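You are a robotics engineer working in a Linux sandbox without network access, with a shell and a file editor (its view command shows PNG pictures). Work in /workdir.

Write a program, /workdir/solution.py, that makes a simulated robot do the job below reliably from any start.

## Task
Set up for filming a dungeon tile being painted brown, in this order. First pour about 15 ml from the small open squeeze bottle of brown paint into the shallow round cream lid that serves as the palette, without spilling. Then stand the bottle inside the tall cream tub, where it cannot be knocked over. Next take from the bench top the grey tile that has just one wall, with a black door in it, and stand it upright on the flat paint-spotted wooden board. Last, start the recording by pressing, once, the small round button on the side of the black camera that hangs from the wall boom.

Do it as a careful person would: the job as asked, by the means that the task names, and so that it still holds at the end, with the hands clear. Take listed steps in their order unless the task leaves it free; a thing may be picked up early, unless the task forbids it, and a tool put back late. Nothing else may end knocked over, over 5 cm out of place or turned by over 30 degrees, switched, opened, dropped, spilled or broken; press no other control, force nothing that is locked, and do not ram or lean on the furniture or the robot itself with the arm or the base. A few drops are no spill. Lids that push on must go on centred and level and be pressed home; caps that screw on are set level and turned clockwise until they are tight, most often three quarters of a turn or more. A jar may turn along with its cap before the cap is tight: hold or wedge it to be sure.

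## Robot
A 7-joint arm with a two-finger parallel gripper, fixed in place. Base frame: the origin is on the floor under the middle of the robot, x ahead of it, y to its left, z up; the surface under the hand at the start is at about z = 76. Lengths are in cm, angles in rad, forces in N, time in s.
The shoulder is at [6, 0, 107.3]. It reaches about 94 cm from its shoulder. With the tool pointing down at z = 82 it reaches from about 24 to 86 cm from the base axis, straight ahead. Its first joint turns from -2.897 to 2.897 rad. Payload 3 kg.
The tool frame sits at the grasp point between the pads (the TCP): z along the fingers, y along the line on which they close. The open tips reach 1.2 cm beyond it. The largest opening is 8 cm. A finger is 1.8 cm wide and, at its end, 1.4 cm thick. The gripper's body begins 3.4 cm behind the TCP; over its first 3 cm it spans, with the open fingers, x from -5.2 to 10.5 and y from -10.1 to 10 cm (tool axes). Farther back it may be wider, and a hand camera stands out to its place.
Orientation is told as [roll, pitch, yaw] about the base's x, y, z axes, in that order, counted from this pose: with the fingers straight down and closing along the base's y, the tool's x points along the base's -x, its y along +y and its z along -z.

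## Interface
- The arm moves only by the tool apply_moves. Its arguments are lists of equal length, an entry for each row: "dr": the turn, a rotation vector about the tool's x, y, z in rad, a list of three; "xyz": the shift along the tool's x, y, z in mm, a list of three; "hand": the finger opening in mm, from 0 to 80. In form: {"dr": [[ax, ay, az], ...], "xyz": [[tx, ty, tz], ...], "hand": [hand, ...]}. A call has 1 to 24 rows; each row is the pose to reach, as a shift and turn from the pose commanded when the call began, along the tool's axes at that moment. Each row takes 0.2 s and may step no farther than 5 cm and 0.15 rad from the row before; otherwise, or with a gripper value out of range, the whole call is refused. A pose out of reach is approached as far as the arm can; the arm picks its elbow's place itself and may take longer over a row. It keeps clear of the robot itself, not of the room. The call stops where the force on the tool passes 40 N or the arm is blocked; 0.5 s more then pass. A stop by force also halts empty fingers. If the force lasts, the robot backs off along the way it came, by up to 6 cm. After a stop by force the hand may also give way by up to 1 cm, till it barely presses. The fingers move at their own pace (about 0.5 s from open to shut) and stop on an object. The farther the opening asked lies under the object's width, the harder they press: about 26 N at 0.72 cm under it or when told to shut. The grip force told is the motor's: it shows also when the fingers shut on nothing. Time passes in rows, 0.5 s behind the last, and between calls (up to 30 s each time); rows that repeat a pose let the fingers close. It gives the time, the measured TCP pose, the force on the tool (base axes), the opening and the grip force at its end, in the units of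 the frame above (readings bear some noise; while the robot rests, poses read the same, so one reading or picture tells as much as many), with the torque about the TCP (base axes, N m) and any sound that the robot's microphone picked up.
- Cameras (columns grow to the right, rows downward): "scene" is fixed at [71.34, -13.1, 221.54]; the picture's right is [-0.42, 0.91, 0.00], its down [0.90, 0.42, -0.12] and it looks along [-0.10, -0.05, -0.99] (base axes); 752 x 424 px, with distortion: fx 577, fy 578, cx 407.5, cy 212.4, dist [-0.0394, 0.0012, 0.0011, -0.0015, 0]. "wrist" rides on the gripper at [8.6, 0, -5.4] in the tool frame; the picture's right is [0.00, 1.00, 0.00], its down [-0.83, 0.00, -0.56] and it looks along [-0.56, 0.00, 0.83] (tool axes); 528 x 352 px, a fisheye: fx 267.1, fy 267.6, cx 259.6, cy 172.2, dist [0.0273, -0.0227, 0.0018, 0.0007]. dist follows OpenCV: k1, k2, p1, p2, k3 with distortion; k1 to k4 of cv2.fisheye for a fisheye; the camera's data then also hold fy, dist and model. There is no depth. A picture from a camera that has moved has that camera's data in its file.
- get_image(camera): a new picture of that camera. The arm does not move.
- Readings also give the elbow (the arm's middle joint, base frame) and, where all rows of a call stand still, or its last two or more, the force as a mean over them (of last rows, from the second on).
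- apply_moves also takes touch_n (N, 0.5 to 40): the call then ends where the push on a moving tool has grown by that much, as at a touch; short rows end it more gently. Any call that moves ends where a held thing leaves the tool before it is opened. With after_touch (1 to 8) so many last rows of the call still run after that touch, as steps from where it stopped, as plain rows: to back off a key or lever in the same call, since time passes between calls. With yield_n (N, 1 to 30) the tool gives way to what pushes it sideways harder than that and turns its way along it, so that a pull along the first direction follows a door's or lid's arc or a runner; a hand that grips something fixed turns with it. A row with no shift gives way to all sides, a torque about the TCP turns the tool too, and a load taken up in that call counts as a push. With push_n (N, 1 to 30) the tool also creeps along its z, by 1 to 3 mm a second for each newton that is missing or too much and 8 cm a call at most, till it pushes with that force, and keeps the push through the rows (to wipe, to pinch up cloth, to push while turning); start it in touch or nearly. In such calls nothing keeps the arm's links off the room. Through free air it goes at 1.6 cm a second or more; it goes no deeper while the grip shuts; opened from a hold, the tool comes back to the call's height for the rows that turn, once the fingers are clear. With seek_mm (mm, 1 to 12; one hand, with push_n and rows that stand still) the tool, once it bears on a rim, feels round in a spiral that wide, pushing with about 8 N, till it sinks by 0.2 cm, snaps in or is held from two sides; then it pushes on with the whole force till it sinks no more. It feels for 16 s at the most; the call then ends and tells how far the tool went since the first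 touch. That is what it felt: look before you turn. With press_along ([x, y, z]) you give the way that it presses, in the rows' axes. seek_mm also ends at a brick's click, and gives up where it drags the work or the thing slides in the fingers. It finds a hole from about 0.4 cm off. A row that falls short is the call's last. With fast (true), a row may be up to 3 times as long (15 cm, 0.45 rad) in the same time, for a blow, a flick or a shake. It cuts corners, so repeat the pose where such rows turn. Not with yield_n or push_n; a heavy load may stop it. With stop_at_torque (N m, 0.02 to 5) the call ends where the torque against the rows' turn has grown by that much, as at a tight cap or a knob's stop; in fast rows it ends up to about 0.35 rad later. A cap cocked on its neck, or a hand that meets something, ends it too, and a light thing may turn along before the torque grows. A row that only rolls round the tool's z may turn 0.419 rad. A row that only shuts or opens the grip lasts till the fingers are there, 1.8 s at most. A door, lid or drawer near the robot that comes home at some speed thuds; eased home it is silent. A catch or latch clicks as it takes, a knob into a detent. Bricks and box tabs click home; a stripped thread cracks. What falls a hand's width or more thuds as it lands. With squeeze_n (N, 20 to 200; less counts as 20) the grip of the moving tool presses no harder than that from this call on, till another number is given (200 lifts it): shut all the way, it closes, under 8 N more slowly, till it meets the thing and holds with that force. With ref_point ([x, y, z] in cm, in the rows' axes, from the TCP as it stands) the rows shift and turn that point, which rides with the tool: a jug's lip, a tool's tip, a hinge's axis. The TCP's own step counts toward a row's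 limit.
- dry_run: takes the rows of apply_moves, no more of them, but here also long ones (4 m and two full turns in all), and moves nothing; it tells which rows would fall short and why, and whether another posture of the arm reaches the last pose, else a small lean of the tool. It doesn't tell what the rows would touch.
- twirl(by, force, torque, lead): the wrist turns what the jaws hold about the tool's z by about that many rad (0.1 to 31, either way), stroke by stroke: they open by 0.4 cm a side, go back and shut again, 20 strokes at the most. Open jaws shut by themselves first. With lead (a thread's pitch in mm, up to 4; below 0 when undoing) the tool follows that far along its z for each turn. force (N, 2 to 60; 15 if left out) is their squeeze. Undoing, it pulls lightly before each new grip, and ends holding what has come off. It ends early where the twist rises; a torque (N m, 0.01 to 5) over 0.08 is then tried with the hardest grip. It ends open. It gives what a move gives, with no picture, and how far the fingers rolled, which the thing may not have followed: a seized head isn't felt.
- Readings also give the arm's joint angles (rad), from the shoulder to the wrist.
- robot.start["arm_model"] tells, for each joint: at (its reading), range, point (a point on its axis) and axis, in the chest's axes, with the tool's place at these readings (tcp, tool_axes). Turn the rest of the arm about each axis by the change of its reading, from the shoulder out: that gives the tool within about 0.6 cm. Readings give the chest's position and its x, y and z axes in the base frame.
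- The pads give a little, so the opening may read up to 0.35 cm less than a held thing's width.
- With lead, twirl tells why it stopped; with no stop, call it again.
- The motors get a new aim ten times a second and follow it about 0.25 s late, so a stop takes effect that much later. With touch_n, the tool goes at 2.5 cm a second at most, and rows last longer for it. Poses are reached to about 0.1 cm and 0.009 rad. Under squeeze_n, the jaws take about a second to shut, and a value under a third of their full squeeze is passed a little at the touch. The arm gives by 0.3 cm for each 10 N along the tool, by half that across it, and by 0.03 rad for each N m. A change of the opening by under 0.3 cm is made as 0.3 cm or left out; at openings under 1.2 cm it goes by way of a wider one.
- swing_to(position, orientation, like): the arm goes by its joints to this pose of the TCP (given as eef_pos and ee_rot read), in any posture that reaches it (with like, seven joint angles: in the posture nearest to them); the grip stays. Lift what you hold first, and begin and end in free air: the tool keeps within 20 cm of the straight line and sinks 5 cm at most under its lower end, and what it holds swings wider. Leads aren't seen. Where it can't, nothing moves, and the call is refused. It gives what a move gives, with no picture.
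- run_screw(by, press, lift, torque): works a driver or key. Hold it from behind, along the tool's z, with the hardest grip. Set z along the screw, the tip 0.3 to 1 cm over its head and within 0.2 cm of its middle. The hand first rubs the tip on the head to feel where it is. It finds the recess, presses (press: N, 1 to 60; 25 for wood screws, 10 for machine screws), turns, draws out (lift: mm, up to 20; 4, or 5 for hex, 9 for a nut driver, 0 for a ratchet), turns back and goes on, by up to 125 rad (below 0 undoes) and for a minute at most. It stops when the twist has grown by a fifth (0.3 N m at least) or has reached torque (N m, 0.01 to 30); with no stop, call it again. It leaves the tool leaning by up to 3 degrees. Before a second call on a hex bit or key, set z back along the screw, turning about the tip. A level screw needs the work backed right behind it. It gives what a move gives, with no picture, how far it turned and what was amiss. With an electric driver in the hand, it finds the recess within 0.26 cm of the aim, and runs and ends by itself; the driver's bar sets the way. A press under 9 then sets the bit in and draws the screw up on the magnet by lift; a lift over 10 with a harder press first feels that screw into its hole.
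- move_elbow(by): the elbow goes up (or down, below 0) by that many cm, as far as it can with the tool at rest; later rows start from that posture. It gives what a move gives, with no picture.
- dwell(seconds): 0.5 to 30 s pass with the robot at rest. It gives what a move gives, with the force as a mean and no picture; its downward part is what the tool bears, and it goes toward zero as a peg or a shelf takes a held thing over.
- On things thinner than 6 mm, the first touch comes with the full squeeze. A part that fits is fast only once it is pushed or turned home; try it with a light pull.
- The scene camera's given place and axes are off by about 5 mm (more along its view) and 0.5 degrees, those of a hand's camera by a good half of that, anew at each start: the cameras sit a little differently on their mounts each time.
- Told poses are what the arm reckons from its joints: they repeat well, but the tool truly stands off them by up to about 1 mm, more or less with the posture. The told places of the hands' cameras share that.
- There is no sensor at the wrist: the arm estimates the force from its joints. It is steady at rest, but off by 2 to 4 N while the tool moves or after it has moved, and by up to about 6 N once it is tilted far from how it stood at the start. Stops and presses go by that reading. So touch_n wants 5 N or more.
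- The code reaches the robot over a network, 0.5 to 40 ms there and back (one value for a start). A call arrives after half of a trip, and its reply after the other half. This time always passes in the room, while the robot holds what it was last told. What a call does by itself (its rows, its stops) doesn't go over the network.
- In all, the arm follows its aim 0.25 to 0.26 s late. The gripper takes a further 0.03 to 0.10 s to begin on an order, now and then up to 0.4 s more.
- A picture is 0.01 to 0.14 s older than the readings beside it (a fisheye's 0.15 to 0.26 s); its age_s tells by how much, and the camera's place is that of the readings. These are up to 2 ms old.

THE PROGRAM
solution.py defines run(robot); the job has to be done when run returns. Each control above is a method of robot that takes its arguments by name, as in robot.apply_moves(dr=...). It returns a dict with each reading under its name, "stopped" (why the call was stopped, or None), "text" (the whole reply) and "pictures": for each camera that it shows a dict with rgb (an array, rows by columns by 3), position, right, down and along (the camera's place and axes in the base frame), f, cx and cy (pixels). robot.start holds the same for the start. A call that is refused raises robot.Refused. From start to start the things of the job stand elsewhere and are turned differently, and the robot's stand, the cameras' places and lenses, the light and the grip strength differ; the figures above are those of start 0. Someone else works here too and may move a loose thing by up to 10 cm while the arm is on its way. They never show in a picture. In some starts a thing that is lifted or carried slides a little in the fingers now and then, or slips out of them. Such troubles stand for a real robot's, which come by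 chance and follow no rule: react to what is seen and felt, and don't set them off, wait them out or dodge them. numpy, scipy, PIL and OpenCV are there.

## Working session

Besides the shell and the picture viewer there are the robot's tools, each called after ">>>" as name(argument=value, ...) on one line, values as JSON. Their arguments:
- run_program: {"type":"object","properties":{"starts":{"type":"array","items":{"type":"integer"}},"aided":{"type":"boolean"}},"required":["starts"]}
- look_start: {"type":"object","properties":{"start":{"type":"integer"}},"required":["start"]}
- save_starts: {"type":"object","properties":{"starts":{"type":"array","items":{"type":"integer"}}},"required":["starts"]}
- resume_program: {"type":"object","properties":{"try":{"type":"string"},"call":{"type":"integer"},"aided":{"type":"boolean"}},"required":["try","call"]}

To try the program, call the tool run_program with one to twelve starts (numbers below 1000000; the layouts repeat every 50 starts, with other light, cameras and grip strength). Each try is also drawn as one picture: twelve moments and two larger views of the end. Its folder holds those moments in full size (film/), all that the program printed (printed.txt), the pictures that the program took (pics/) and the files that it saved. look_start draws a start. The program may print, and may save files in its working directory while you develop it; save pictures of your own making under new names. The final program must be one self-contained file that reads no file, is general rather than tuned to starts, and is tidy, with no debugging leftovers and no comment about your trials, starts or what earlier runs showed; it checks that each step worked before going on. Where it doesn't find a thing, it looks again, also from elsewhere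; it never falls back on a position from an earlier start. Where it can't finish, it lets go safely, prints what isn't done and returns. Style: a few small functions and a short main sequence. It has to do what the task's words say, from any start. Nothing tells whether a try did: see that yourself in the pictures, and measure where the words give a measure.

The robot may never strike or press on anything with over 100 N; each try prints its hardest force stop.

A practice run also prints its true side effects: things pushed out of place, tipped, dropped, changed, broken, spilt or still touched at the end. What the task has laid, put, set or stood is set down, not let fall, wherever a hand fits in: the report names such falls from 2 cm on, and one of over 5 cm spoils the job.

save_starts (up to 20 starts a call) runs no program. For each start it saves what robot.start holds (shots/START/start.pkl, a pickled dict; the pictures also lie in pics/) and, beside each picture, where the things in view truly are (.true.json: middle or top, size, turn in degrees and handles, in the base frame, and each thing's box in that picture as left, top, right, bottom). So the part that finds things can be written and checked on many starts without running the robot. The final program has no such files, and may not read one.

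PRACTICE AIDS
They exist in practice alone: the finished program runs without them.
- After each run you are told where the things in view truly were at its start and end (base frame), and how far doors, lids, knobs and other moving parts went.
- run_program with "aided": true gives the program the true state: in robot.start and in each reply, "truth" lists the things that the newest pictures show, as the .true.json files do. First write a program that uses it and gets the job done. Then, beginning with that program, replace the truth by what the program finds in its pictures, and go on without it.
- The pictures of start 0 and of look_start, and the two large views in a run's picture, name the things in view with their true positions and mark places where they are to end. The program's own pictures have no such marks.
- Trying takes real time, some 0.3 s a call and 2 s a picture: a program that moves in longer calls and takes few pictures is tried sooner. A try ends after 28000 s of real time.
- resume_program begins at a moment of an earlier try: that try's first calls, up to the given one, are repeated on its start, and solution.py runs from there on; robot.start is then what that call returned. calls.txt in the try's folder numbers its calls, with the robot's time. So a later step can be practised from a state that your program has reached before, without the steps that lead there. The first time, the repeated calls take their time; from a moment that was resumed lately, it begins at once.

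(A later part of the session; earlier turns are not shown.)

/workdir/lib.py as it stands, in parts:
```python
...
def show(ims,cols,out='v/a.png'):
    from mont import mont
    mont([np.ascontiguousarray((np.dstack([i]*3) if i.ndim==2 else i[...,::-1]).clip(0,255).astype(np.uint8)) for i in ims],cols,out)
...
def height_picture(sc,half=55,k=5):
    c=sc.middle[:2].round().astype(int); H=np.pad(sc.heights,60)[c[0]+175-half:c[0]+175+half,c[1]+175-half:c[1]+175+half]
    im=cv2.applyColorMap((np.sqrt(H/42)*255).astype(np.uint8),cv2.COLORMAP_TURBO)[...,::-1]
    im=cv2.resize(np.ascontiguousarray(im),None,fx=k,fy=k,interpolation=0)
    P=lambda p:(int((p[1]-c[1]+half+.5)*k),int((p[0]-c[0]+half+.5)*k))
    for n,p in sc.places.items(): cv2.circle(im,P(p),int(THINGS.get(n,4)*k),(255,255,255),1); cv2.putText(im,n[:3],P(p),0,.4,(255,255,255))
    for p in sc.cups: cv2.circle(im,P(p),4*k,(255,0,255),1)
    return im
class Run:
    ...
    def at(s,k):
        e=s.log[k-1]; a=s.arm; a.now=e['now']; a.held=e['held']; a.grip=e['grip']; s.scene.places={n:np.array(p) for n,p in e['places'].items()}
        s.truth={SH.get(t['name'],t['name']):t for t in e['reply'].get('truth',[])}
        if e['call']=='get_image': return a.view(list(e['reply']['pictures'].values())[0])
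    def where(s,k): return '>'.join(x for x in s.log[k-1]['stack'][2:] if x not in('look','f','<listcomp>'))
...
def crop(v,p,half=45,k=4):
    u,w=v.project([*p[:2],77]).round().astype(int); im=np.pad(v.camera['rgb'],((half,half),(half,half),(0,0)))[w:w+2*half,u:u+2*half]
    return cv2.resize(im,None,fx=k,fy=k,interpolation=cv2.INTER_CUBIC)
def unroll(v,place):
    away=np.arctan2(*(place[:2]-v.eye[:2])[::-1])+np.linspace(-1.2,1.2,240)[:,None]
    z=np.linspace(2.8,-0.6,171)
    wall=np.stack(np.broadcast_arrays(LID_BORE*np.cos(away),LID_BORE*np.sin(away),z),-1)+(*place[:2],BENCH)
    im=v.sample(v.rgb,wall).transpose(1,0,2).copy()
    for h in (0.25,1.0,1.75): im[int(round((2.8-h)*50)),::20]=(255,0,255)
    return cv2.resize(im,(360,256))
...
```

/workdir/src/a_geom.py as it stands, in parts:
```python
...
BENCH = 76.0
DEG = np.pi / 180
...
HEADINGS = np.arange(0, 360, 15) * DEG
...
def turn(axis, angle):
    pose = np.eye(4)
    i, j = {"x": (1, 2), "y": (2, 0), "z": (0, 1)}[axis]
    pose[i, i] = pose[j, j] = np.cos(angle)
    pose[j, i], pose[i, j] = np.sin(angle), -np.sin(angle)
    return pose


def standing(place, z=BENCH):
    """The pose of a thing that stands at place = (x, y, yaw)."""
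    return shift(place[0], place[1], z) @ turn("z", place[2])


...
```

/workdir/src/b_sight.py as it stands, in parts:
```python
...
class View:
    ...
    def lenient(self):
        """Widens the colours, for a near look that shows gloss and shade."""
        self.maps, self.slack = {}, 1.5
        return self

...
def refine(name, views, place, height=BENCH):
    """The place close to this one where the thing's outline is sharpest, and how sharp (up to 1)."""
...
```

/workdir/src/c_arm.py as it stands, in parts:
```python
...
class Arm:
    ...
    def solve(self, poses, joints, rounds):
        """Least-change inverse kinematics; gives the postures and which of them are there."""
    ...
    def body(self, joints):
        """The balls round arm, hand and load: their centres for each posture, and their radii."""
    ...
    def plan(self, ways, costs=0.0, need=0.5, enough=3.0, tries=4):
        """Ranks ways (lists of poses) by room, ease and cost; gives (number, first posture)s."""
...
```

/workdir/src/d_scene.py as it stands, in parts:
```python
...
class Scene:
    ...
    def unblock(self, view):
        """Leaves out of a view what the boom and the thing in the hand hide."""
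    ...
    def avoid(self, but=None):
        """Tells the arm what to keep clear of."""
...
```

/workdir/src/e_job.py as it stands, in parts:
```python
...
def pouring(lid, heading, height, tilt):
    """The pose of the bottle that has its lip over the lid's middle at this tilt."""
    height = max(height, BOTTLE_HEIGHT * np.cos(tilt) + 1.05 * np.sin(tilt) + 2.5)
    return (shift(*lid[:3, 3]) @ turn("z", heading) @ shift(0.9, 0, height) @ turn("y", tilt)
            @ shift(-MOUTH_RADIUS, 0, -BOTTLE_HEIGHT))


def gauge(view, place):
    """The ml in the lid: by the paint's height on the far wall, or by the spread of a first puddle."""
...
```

View /workdir/v/a.png

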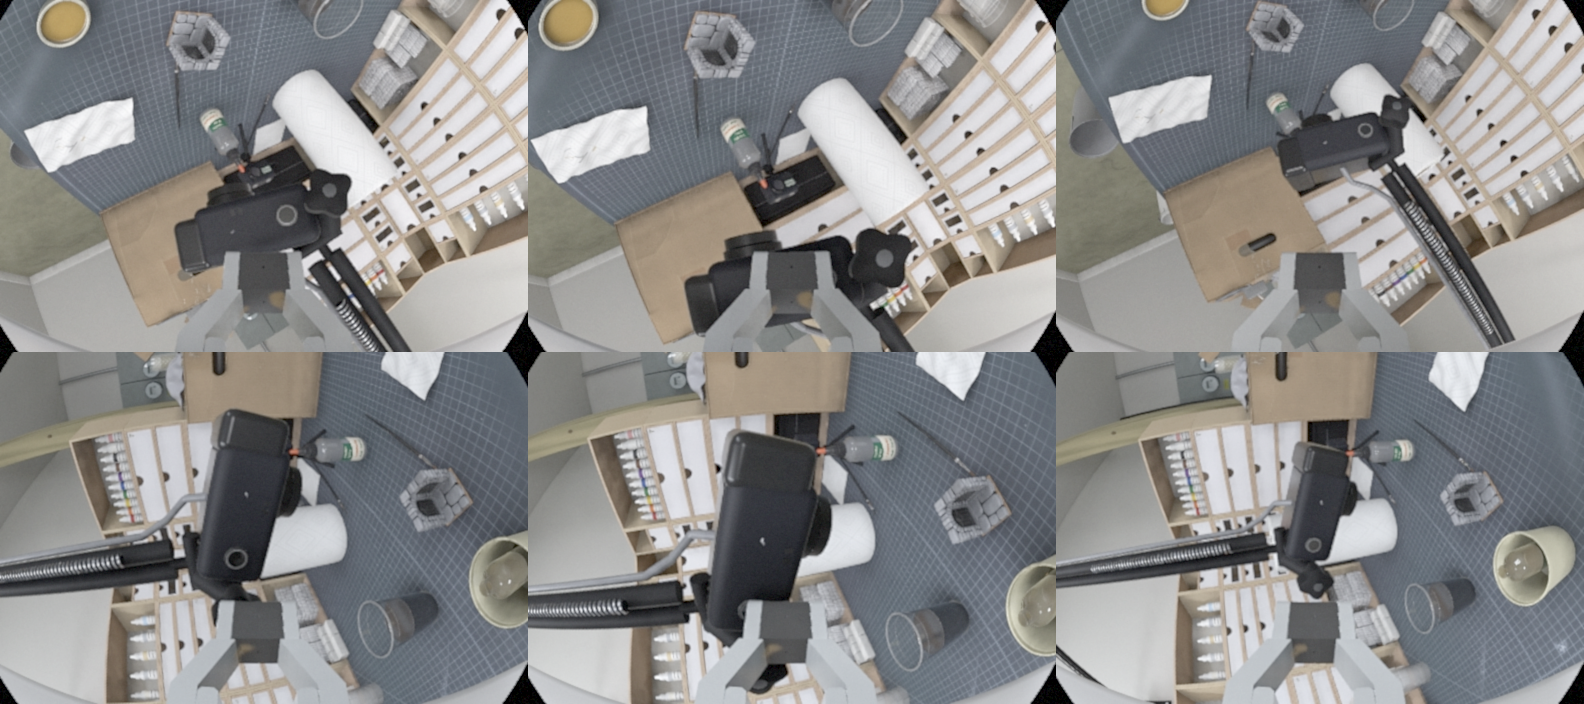

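```bash
cd /workdir && export OMP_NUM_THREADS=1 OPENBLAS_NUM_THREADS=1; cat > t13.py <<'E'
from lib import *
r=Run('028_start1'); k=r.pics[-1]; r.at(k); sc=r.scene; arm=r.arm
def way(heading, roll, height,t0=52,tilt=90):
    return [pouring(standing(sc.places["lid"]), heading, height, a * DEG) @ turn("z", roll) @ arm.grip for a in np.linspace(t0, tilt, 5)]
sc.avoid('lid')
options=list(product(HEADINGS,(0,-.3,.3,-.6,.6,-.9,.9),(4.4,6.5)))
arm.plan([way(*o) for o in options],tries=4); n,room,strain,cost=arm.last_plan
for j in np.argsort(-room)[:8]: print(np.round(options[n[j]],2),room[j].round(2),strain[j].round(1))
print((room>-90).sum(),len(room))
show([height_picture(sc,k=6)],1)
E
python3 t13.py
```

```text
[4.97 0.9  6.5 ] 1.16 2.1
[ 3.14 -0.9   6.5 ] 0.55 0.0
[ 3.14 -0.9   6.5 ] 0.55 0.0
[5.24 0.9  6.5 ] 0.39 1.0
[5.24 0.9  6.5 ] 0.39 0.6
[ 3.14 -0.3   4.4 ] 0.37 0.0
[ 3.14 -0.3   6.5 ] 0.2 0.0
[ 2.88 -0.9   6.5 ] -0.16 0.0
237 296
```

View /workdir/v/a.png

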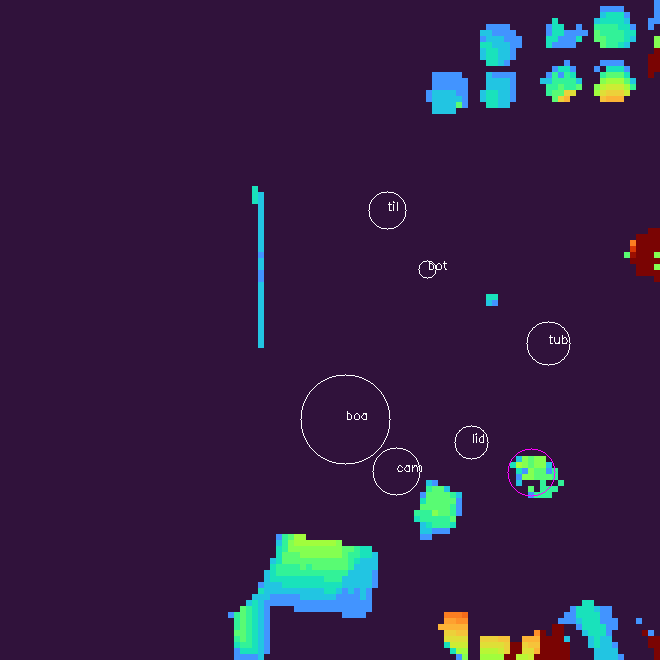

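```bash
cd /workdir && export OMP_NUM_THREADS=1 OPENBLAS_NUM_THREADS=1; cat >> lib.py <<'E'
def binding(arm,way,q):
    worst=(99,)
    for i,p in enumerate(way):
        q,ok=arm.solve(p[None],q.reshape(1,7),8); c,rad=arm.body(q); d,j=arm.obstacles.query(c[0]); d=d-rad; b=np.argmin(d)
        d2=c[0,:,2]-BENCH+1-rad
        if d[b]<worst[0]: worst=(d[b].round(1),'step',i,'ball',int(b),(arm.obstacles.data[j[b]]-(0,0,76)).round().tolist())
        if d2.min()<worst[0]: worst=(d2.min().round(1),'step',i,'ball',int(np.argmin(d2)),'bench')
    return worst
E
cat > t13.py <<'E'
from lib import *
r=Run('028_start1'); k=r.pics[-1]; r.at(k); sc=r.scene; arm=r.arm
def way(heading, roll, height,t0=52,tilt=90):
    return [pouring(standing(sc.places["lid"]), heading, height, a * DEG) @ turn("z", roll) @ arm.grip for a in np.linspace(t0, tilt, 5)]
sc.avoid('lid')
for h in HEADINGS:
    options=list(product([h],(0,-.3,.3,-.6,.6,-.9,.9),(4.4,6.5)))
    R=arm.plan([way(*o) for o in options],tries=30,need=-5,costs=0,enough=9)
    if R: n,q=R[0]; print(round(h/DEG),np.round(options[n][1:],1),*binding(arm,way(*options[n]),q),q.round(1))
print(sc.places['lid'],sc.places['camera'])
E
python3 t13.py
```

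```text
0 [0.6 6.5] -5.7 step 3 ball 9 [42.0, 62.0, 26.0] [1.1 1.2 0.  0.8 0.5 1.  0.4]
150 [-0.9  6.5] -0.4 step 3 ball 33 [47.0, 72.0, 6.0] [ 1.2  1.1 -0.   1.1 -0.8  0.6 -0.2]
165 [-0.9  6.5] -0.2 step 2 ball 33 [48.0, 74.0, 4.0] [ 1.1  1.   0.   1.2 -0.8  0.4 -0.4]
180 [-0.9  6.5] 0.6 step 0 ball 12 [38.0, 68.0, 27.0] [ 1.1  1.  -0.   1.3 -0.5  0.2 -0.9]
195 [-0.3  6.5] -0.7 step 0 ball 11 [38.0, 69.0, 28.0] [ 1.2  1.2 -0.   0.9 -0.1  0.8 -2. ]
210 [-0.3  4.4] -1.9 step 1 ball 11 [38.0, 68.0, 28.0] [ 1.2  1.2  0.   0.9  0.   0.8 -2.3]
225 [-0.3  6.5] -4.0 step 1 ball 11 [38.0, 68.0, 28.0] [ 1.1  1.2  0.   0.8  0.1  0.9 -2.6]
240 [0.9 6.5] -1.5 step 3 ball 33 [43.0, 84.0, 6.0] [ 1.5  1.4 -0.7  0.7  0.   1.  -3.4]
255 [0.9 4.4] -1.7 step 4 ball 33 [41.0, 85.0, 5.0] [ 1.2  1.1  0.   1.  -0.8  0.7 -3.3]
270 [0.9 6.5] -0.3 step 4 ball 33 [41.0, 86.0, 8.0] [ 0.8  1.2  0.6  1.1 -1.4  0.7 -3.4]
285 [0.6 6.5] -0.4 step 1 ball 11 [38.0, 68.0, 28.0] [ 1.6  1.3 -0.8  1.1  0.9  0.6  1.8]
300 [0.9 6.5] 0.4 step 0 ball 12 [38.0, 68.0, 27.0] [ 1.1  1.   0.   1.3 -0.2  0.1  1.7]
315 [0.9 4.4] -1.9 step 2 ball 11 [43.0, 61.0, 24.0] [1.2 1.  0.  1.3 0.6 0.2 0.8]
330 [0.3 4.4] -4.7 step 1 ball 11 [44.0, 69.0, 29.0] [1.1 1.2 0.  0.7 0.2 1.  1.3]
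345 [0.9 4.4] -5.0 step 1 ball 11 [46.0, 63.0, 25.0] [ 1.1  1.1 -0.   1.1  0.8  0.6  0.1]
[39.28223245 77.1538409   0.        ] [44.03223245 64.5288409   0.26179939]
```

```bash
cd /workdir && export OMP_NUM_THREADS=1 OPENBLAS_NUM_THREADS=1; cat > t17.py <<'E'
from lib import *
I=[];J=[]
for f in sys.argv[1].split(','):
    r=Run(f)
    for k in [k for k in r.pics if r.where(k)=='pour>inspect'][1:]:
        v=r.scene.unblock(r.at(k)).lenient(); p,q=refine('lid',[v],r.scene.places['lid']); note=lambda *a:None
        im=np.r_[crop(v,p,50,3.6),unroll(v,p)]; cv2.putText(im,f'{f[4:]} {k} {gauge(v,p):.1f}',(5,20),0,.6,(255,255,0)); I.append(cv2.resize(im,None,fx=.7,fy=.7))
show(I,min(6,len(I)))
E
python3 t17.py 028_start24,028_start3
```

```text
  covered 0.87 level 0.45
  covered 0.79 level 0.73
  covered 0.84 level 1.08
  covered 0.98 level 0.6
  covered 1.0 level 0.65
  covered 1.0 level 1.38
```

View /workdir/v/a.png

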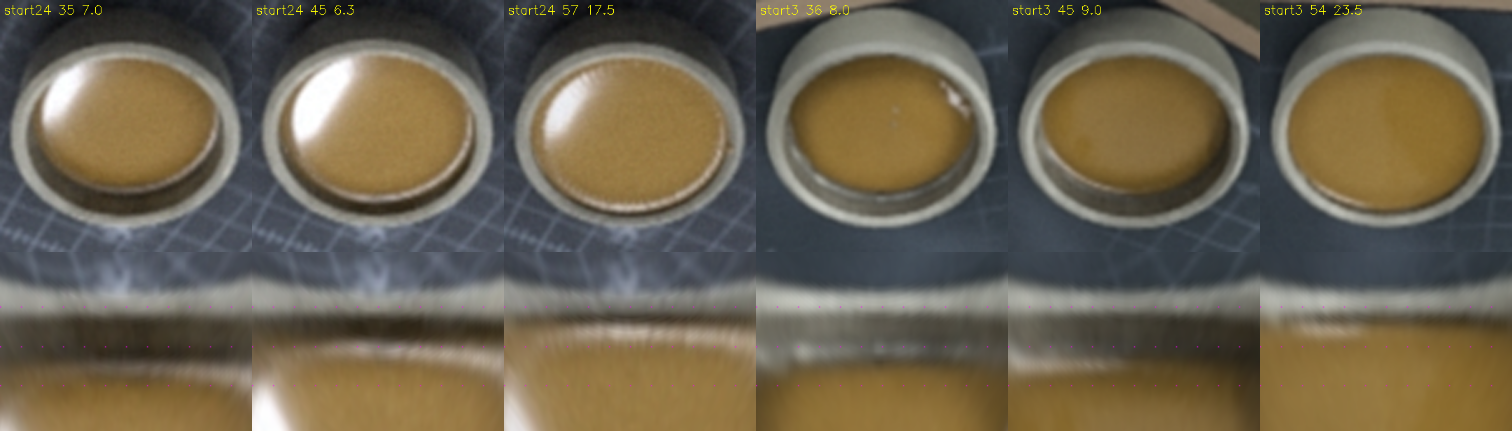

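```bash
cd /workdir && ls && wc -l src/*.py && cat src/a_geom.py src/a_note.py
```

```text
__pycache__
base.py
dev_log.py
dev_restore.py
dev_world.py
ex1.py
ex10.py
ex11.py
ex2.py
ex3.py
ex4.py
ex5.py
ex6.py
ex7.py
ex8.py
ex9.py
kin.py
lib.py
lst.py
m1.py
m2.py
m3.py
m4.py
m5.py
m6.py
m7.py
mk.sh
mont.py
o1.txt
o2.txt
par.sh
pics
runs
rv.py
shots
solution.py
src
start0
t1.py
t10.py
t11.py
t12.py
t13.py
t14.py
t15.py
t16.py
t17.py
t18.py
t2.py
t3.py
t4.py
t5.py
t6.py
t7.py
t8.py
t9.py
truth.py
v
vis.py
which.txt
   83 src/a_geom.py
   12 src/a_note.py
  264 src/b_sight.py
  268 src/c_arm.py
  172 src/d_scene.py
  238 src/e_job.py
 1037 total
"""Pour paint into the palette lid, stand the bottle in the tub, put the doorway
tile on the board and press the record button of the hanging camera.

Lengths are in cm, angles in rad; poses are 4 x 4 matrices in the base frame."""
from itertools import product

import cv2
import numpy as np
from scipy.ndimage import binary_erosion
from scipy.sparse.csgraph import dijkstra
from scipy.spatial import cKDTree
from scipy.spatial.transform import Rotation

BENCH = 76.0
DEG = np.pi / 180
DOWN = np.diag([-1.0, 1.0, -1.0, 1.0])
HEADINGS = np.arange(0, 360, 15) * DEG
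RANDOM = np.random.default_rng(0)


class Trouble(Exception):
    """A step can't be done."""


class Slip(Trouble):
    """What was held has left the fingers."""


# ---------------------------------------------------------------- geometry

def shift(x=0.0, y=0.0, z=0.0):
    pose = np.eye(4)
    pose[:3, 3] = x, y, z
    return pose


def turn(axis, angle):
    pose = np.eye(4)
    i, j = {"x": (1, 2), "y": (2, 0), "z": (0, 1)}[axis]
    pose[i, i] = pose[j, j] = np.cos(angle)
    pose[j, i], pose[i, j] = np.sin(angle), -np.sin(angle)
    return pose


def standing(place, z=BENCH):
    """The pose of a thing that stands at place = (x, y, yaw)."""
    return shift(place[0], place[1], z) @ turn("z", place[2])


def leaning(heading, lean):
    """The tool, turned from straight down until its fingers lean toward heading."""
    return turn("z", heading) @ turn("y", -lean) @ DOWN


def apply(pose, points):
    return np.asarray(points, float) @ pose[:3, :3].T + pose[:3, 3]


def between(a, b, count):
    """Poses on the straight way from a (left out) to b."""
    part = np.linspace(0, 1, count + 1)[1:, None]
    spin = Rotation.from_matrix(a[:3, :3].T @ b[:3, :3]).as_rotvec()
    poses = np.tile(np.eye(4), (count, 1, 1))
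    poses[:, :3, :3] = a[:3, :3] @ Rotation.from_rotvec(part * spin).as_matrix()
    poses[:, :3, 3] = a[:3, 3] + part * (b[:3, 3] - a[:3, 3])
    return poses


def apart(a, b):
    """Distance and angle between two poses."""
    cos = (np.trace(a[:3, :3].T @ b[:3, :3]) - 1) / 2
    return np.linalg.norm(a[:3, 3] - b[:3, 3]), np.arccos(np.clip(cos, -1, 1))


def rings(*profile, count=24):
    """Points on circles about the z axis, one circle for each (radius, height)."""
    a = np.linspace(0, 2 * np.pi, count, endpoint=False)
    return np.concatenate([np.c_[r * np.cos(a), r * np.sin(a), 0 * a + z] for r, z in profile])


def box(xs, ys, zs):
    return np.array(list(product(xs, ys, zs)), float)



NOTES, BRIEF = [], []


def note(*words):
    NOTES.append(" ".join(map(str, words)))


def brief(text):
    note(text)
    BRIEF.append(text)
```

```bash
cd /workdir && cat src/b_sight.py
```

```text
# ---------------------------------------------------------------- the things

def ball(centre, radius):
    return rings(*[(radius * np.sin(a), radius * np.cos(a)) for a in (0.4, 1, 1.57, 2.14, 2.74)],
                 count=10) + centre


def rod(a, b, radius, pieces):
    ends = np.linspace(a, b, pieces + 1)
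    return [np.r_[ball(p, radius), ball(q, radius)] for p, q in zip(ends, ends[1:])]


# Lightness, warmth and greenness against the cutting mat (log units): middle and spread.
COLOURS = {
    "mat": ((0.05, 0, 0), (0.35, 0.04, 0.04)),
    "floor": ((0.1, 0.37, 0.18), (0.3, 0.04, 0.035)),
    "black": ((-0.85, 0.13, 0), (0.3, 0.08, 0.07)),
    "grey": ((0.45, 0.13, 0), (0.3, 0.035, 0.035)),
    "ivory": ((0.5, 0.27, 0.09), (0.4, 0.05, 0.04)),
    "cream": ((0.4, 0.39, 0.18), (0.45, 0.06, 0.045)),
    "tan": ((0.7, 0.46, 0.05), (0.25, 0.09, 0.04)),
    "brown": ((0.1, 0.5, 0.12), (0.3, 0.11, 0.05)),
    "paint": ((0, 0.62, 0.16), (0.2, 0.1, 0.05)),
    "wet": ((0.45, 1.15, 0.3), (0.3, 0.22, 0.12)),
    "green": ((0, 0.15, 0.5), (0.35, 0.25, 0.17)),
}
BOTTLE_HEIGHT, BOTTLE_RADIUS, MOUTH_RADIUS = 10.1, 1.6, 0.55
LID_HEIGHT, LID_RADIUS, LID_BORE, LID_FLOOR = 1.8, 2.92, 2.55, 0.2
TUB_HEIGHT, TUB_FLOOR, BOARD_HEIGHT = 8.0, 0.4, 0.6
TILE_HEIGHT, WALL_MIDDLE = 5.9, 1.85
WIDTHS = {"bottle": 3.15, "tile": 1.4}  # between the pads
BUTTON = np.array([-2.9, 2.3, 27.5])  # on the camera's side; it is pressed along the camera's x
KNOB, KNOB_RADIUS = np.array([-4.8, 4.36, 27.8]), 1.35  # the top of the clamp knob beside it

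# Each thing is a list of convex parts (colours, points); later parts hide earlier ones.
FLOOR_PARTS = [("grey black brown", box((-2.55, 2.55), (-2.55, 2.55), (0, 0.85))),
               ("grey", box((-2.3, 2.3), (-2.3, 2.3), [0.85]))]
WALL_PARTS = [("grey black", box((1.15, 2.55), (-2.55, 2.55), (0.8, 5.8))),
              ("grey", box((1.3, 2.4), (-2.4, 2.4), [5.8]))]
CAMERA_BODY = apply(shift(z=26.5) @ turn("x", 15 * DEG), box((-2.4, 1.8), (-3.9, 4.6), (-1.5, 1.5)))
BOOM = [(-0.6, 2.8, 30), (3.6, 5.3, 69), (13.3, 33, 74.5)]
SHAPES = {
    "bottle": [("brown green ivory", rings((1.6, 0.1), (1.6, 4.7))),
               ("paint", rings((1.6, 4.8), (1.6, 7))),
               ("brown", rings((1.6, 7), (1.6, 8), (0.65, 9))),
               ("brown ivory", rings((0.62, 9), (0.62, 10.1)))],
    "lid": [("ivory", rings((2.92, 0), (2.92, 1.8))), ("ivory brown wet", rings((2.5, 1.8)))],
    "tub": [("cream", rings((3.1, 0), (3.65, 8)))],
    "cup": [("black", rings((2.6, 0), (3.1, 5)))],
    "board": [("tan", box(np.linspace(-7, 7, 5), np.linspace(-5.5, 5.5, 5), (0, 0.6)))],
    "tile": FLOOR_PARTS + WALL_PARTS,
    "floor tile": FLOOR_PARTS,
    "corner tile": FLOOR_PARTS + [(c, apply(turn("z", a), p)) for c, p in WALL_PARTS for a in (0, np.pi / 2)],
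    "camera": [("black grey", CAMERA_BODY)] + [("black", part) for part in
               [ball(KNOB + (1, 0, 0), KNOB_RADIUS), ball((0.2, -0.2, 24.2), 1.2)]
               + rod(*BOOM[:2], 0.9, 3) + rod(*BOOM[1:], 0.9, 2)],
}
# For a first search: the colour, (radius, height) of rings inside the thing and of a ring beside it.
PROBES = {
    "bottle": ("brown", [(0.5, 5), (0.5, 6.5), (0.5, 8)], (3.5, 6.5)),
    "lid": ("ivory", [(2.5, 1.8), (1.8, 1)], (4.3, 1)),
    "tub": ("cream", [(3.2, 8), (2.5, 4), (2.5, 1)], (6, 4)),
    "cup": ("black", [(0.5, 3), (2, 3)], (5.5, 3)),
    "board": ("tan", [(2.5, 0.6), (4.8, 0.6)], (10, 0.6)),
    "tile": ("grey", [(0.8, 0.9), (2, 0.9), (1.8, 3)], (5, 0.9)),
    "camera": ("black", [(1, 27), (2, 27)], (7.5, 27)),
}
ROUND = ("bottle", "lid", "tub", "cup")


# ---------------------------------------------------------------- seeing

class View:
    """A picture, its colours measured against the mat, and the pixels that the robot hides."""

    def __init__(self, picture, robot_parts=(), misplaced=0.0):
        self.camera, self.eye = picture, np.array(picture["position"]) + misplaced
        self.axes = np.array([picture["right"], picture["down"], picture["along"]])
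        self.rgb = picture["rgb"].astype(np.float32)
        red, green, blue = cv2.split(np.log(cv2.GaussianBlur(self.rgb, (0, 0), 0.8) + 8))
        self.tint = np.dstack([(red + green + blue) / 3, red - blue, 2 * green - red - blue])
        self.open, self.slack = np.ones(red.shape, np.float32), 1.0
        self.hide(robot_parts)
        self.open[cv2.dilate(self.rgb.max(2), np.ones((9, 9))) < 8] = 0
        tints = cv2.blur(self.tint, (5, 5))[self.open > 0][::7]
        mat = np.median(tints[tints[:, 1] <= np.percentile(tints[:, 1], 15)], 0)
        for _ in range(3):
            mat = np.median(tints[(abs(tints - mat) < (0.5, 0.1, 0.1)).all(1)], 0)
        self.light = self.tint[..., 0].copy()
        self.tint -= mat
        self.tint[..., 0] = np.maximum(self.tint[..., 0], -1)

    def hide(self, parts):
        self.maps = {}
        for part in parts:
            if ((part - self.eye) @ self.axes[2]).min() > 0:
                cv2.fillConvexPoly(self.open, self.outline(part), 0, shift=4)

    def project(self, points):
        x, y, z = np.moveaxis((np.asarray(points) - self.eye) @ self.axes.T, -1, 0)
        k = self.camera["dist"]
        if self.camera["model"] == "fisheye":
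            side = np.hypot(x, y) + 1e-9
            angle = np.minimum(np.arctan2(side, z), 1.5)
            scale = angle * np.polyval([*k[::-1], 1], angle ** 2) / side
            u, v = x * scale, y * scale
        else:
            x, y = np.clip([x, y] / np.maximum(z, 1), -2, 2)
            rr = x * x + y * y
            scale = np.polyval([k[4], k[1], k[0], 1], rr)
            u = x * scale + 2 * k[2] * x * y + k[3] * (rr + 2 * x * x)
            v = y * scale + 2 * k[3] * x * y + k[2] * (rr + 2 * y * y)
        return np.stack([self.camera["f"] * u + self.camera["cx"],
                         self.camera["fy"] * v + self.camera["cy"]], -1).astype(np.float32)

    def outline(self, points):
        """The convex outline of points, in sixteenths of a pixel."""
        return (cv2.convexHull(self.project(points))[:, 0] * 16).round().astype(np.int32)

    def sample(self, image, points):
        """What an image of this view holds at a two-dimensional array of points (0 outside)."""
        return cv2.remap(image, self.project(points), None, cv2.INTER_LINEAR)

    def fitness(self, colour, slack=1.0):
        middle, spread = np.float32(COLOURS[colour])
        return np.exp(-0.5 * (((self.tint - middle) / spread) ** 2).sum(2) / slack ** 2)

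    def lenient(self):
        """Widens the colours, for a near look that shows gloss and shade."""
        self.maps, self.slack = {}, 1.5
        return self

    def shows(self, colours):
        """For each pixel +1 where it has one of these colours, -1 where not, 0 where hidden."""
        if colours not in self.maps:
            own = sum(self.fitness(colour, self.slack) for colour in colours.split()) / self.slack ** 3
            other = 0.02 / self.slack ** 3 + (0 if colours == "mat" else self.fitness("mat"))
            self.maps[colours] = (own - other) / (own + other) * self.open
        return self.maps[colours]

    def match(self, shape, pose, rim=0):
        """How well a shape at a pose explains the picture: (evidence, area) in square cm.

        With rim, a band that wide round the shape must not have its colour."""
        parts = [apply(pose, points) for _, points in shape]
        outlines = [self.outline(part) for part in parts]
        pixels = [np.linalg.norm(part.mean(0) - self.eye) / self.camera["f"] for part in parts]
        band, corners = int(rim / pixels[0] + 2) if rim else 0, np.concatenate(outlines) // 16
        low = np.maximum(corners.min(0) - band - 2, 0)
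        high = np.minimum(corners.max(0) + band + 3, self.open.shape[::-1])
        if (high <= low).any():
            return np.zeros(2)
        window = np.s_[low[1]:high[1], low[0]:high[0]]
        votes, cover = np.zeros((2, *self.open[window].shape), np.float32)
        for (colours, _), outline, pixel in zip(shape, outlines, pixels):
            part = cv2.fillConvexPoly(np.zeros(votes.shape, np.uint8), outline - 16 * low, 255,
                                      cv2.LINE_AA, 4) * np.float32(1 / 255)
            votes += part * (self.shows(colours)[window] * np.float32(pixel ** 2) - votes)
            cover += part * (np.float32(pixel ** 2) - cover)
        if band:
            beside = cv2.dilate(cover, np.ones((2 * band + 1,) * 2)) * (cv2.dilate(cover, np.ones((3, 3))) == 0)
            votes -= beside * np.maximum(self.shows(shape[0][0].split()[0])[window], 0)
        return np.array([votes.sum(), (cover * self.open[window]).sum()])

    def contour(self, shape, pose):
        """The share of a shape's outline that has its colours inside and others outside."""
        colours = " ".join(sorted({colour for part, _ in shape for colour in part.split()}))
        outlines = [self.outline(apply(pose, points)) for _, points in shape]
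        corners = np.concatenate(outlines) // 16
        low, high = np.maximum(corners.min(0) - 12, 0), np.minimum(corners.max(0) + 13, self.open.shape[::-1])
        if (high <= low).any():
            return np.zeros(2)
        window = np.s_[low[1]:high[1], low[0]:high[0]]
        cover, seen = np.zeros(4 * (high - low)[::-1], np.uint8), self.open[window]
        for outline in outlines:
            cv2.fillConvexPoly(cover, 4 * (outline - 16 * low) + 24, 255, shift=4)
        cover = cv2.resize(cover, seen.shape[::-1], interpolation=cv2.INTER_AREA) * seen / 255
        edge = cover * cv2.GaussianBlur(seen, (0, 0), 4) - seen * cv2.GaussianBlur(cover, (0, 0), 4)
        return np.array([(edge * self.shows(colours)[window]).sum(), abs(edge).sum()])


def climb(score, start, steps, halvings):
    """Pattern search for the highest score near start."""
    best, top, steps = np.array(start, float), score(start), np.array(steps, float)
    for _ in range(halvings):
        for _ in range(12):
            before = top
            for step in np.diag(steps)[steps > 0]:
                for trial in (best + step, best - step):
                    value = score(trial)
                    if value > top:
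                        best, top = trial, value
                        break
            if top == before:
                break
        steps /= 2
    return best, top


def fit(name, views, place, any_yaw=True, halvings=4):
    """The place near this one where the thing fits best, and the evidence for it."""
    def score(trial):
        return sum(view.match(SHAPES[name], standing(trial))[0] for view in views)

    steps = np.array([0.8, 0.8, 0 if name in ROUND else 0.2])
    starts = [place]
    if any_yaw and name not in ROUND:
        starts = sorted(([*place[:2], yaw] for yaw in np.arange(0, 360, 15) * DEG), key=score)[-4:]
    place = max((climb(score, start, steps, 1) for start in starts), key=lambda found: found[1])[0]
    return climb(score, place, steps / 2, halvings)


def refine(name, views, place, height=BENCH):
    """The place close to this one where the thing's outline is sharpest, and how sharp (up to 1)."""
    def score(trial):
        contrast, length = sum(view.contour(SHAPES[name], standing(trial, height)) for view in views)
        return contrast / (length + 20)

    steps = np.array([0.4, 0.4, 0 if name in ROUND else 0.08])
    starts = place + box((-0.8, 0, 0.8), (-0.8, 0, 0.8), [0])
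    return climb(score, max(starts, key=score), steps, 5)


def grid(middle, reach, cell):
    line = np.arange(-reach, reach + cell / 2, cell)
    return np.stack(np.meshgrid(middle[0] + line, middle[1] + line, [BENCH], indexing="ij"), -1)[:, :, 0]


def candidates(name, views, middle, reach, count):
    """The places on the mat round middle that look most like the thing by colour and size."""
    def around(layer, radius):
        size = int(round(radius / 0.5))
        ring = cv2.circle(np.zeros((2 * size + 1,) * 2, np.float32), (size, size), size, 1)
        return cv2.filter2D(np.float32(layer), -1, ring / ring.sum())

    colour, inside, beside = PROBES[name]
    cells = grid(middle, reach + 12, 0.5)
    score = 0
    for (radius, height), weight in [(probe, 1 / len(inside)) for probe in inside] + [(beside, -1)]:
        layer = sum(view.sample(view.shows(colour), cells + (0, 0, height)) for view in views)
        seen = sum(view.sample(view.open, cells + (0, 0, height)) for view in views)
        score += weight * around(layer / (seen + 0.3), radius)
    mat = np.max([view.sample(view.shows("mat"), cells) for view in views], 0) > 0
    score[around(mat, beside[0]) < 0.35] = -9
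    score[np.linalg.norm(cells[..., :2] - middle[:2], axis=2) > reach] = -9
    score[abs(np.linalg.norm(cells[..., :2], axis=2) - 68) > 36] = -9
    peaks = (score == cv2.dilate(score, np.ones((11, 11)))) & (score > 0.25)
    return cells[peaks][np.argsort(-score[peaks])[:count]] * (1, 1, 0)


def find(name, views, middle, reach, count=5):
    """Fits the thing at its likeliest places; gives (quality up to 1, place)s, the best first."""
    found = []
    for spot in candidates(name, views, middle, reach, count):
        place, evidence = fit(name, views, spot, halvings=2)
        votes, area = sum(view.match(SHAPES[name], standing(place), 0.8) for view in views)
        if name == "tile":
            rival = max(fit(other, views, spot, halvings=2)[1] for other in ("floor tile", "corner tile"))
            votes = min(votes, 4 * (evidence - rival) + 0.3 * area)
        found.append((votes, area, place))
    most = max([area for _, area, _ in found], default=0)
    return sorted([(votes / (0.7 * area + 0.3 * most + 3), place) for votes, area, place in found],
                  key=lambda entry: -entry[0])
```

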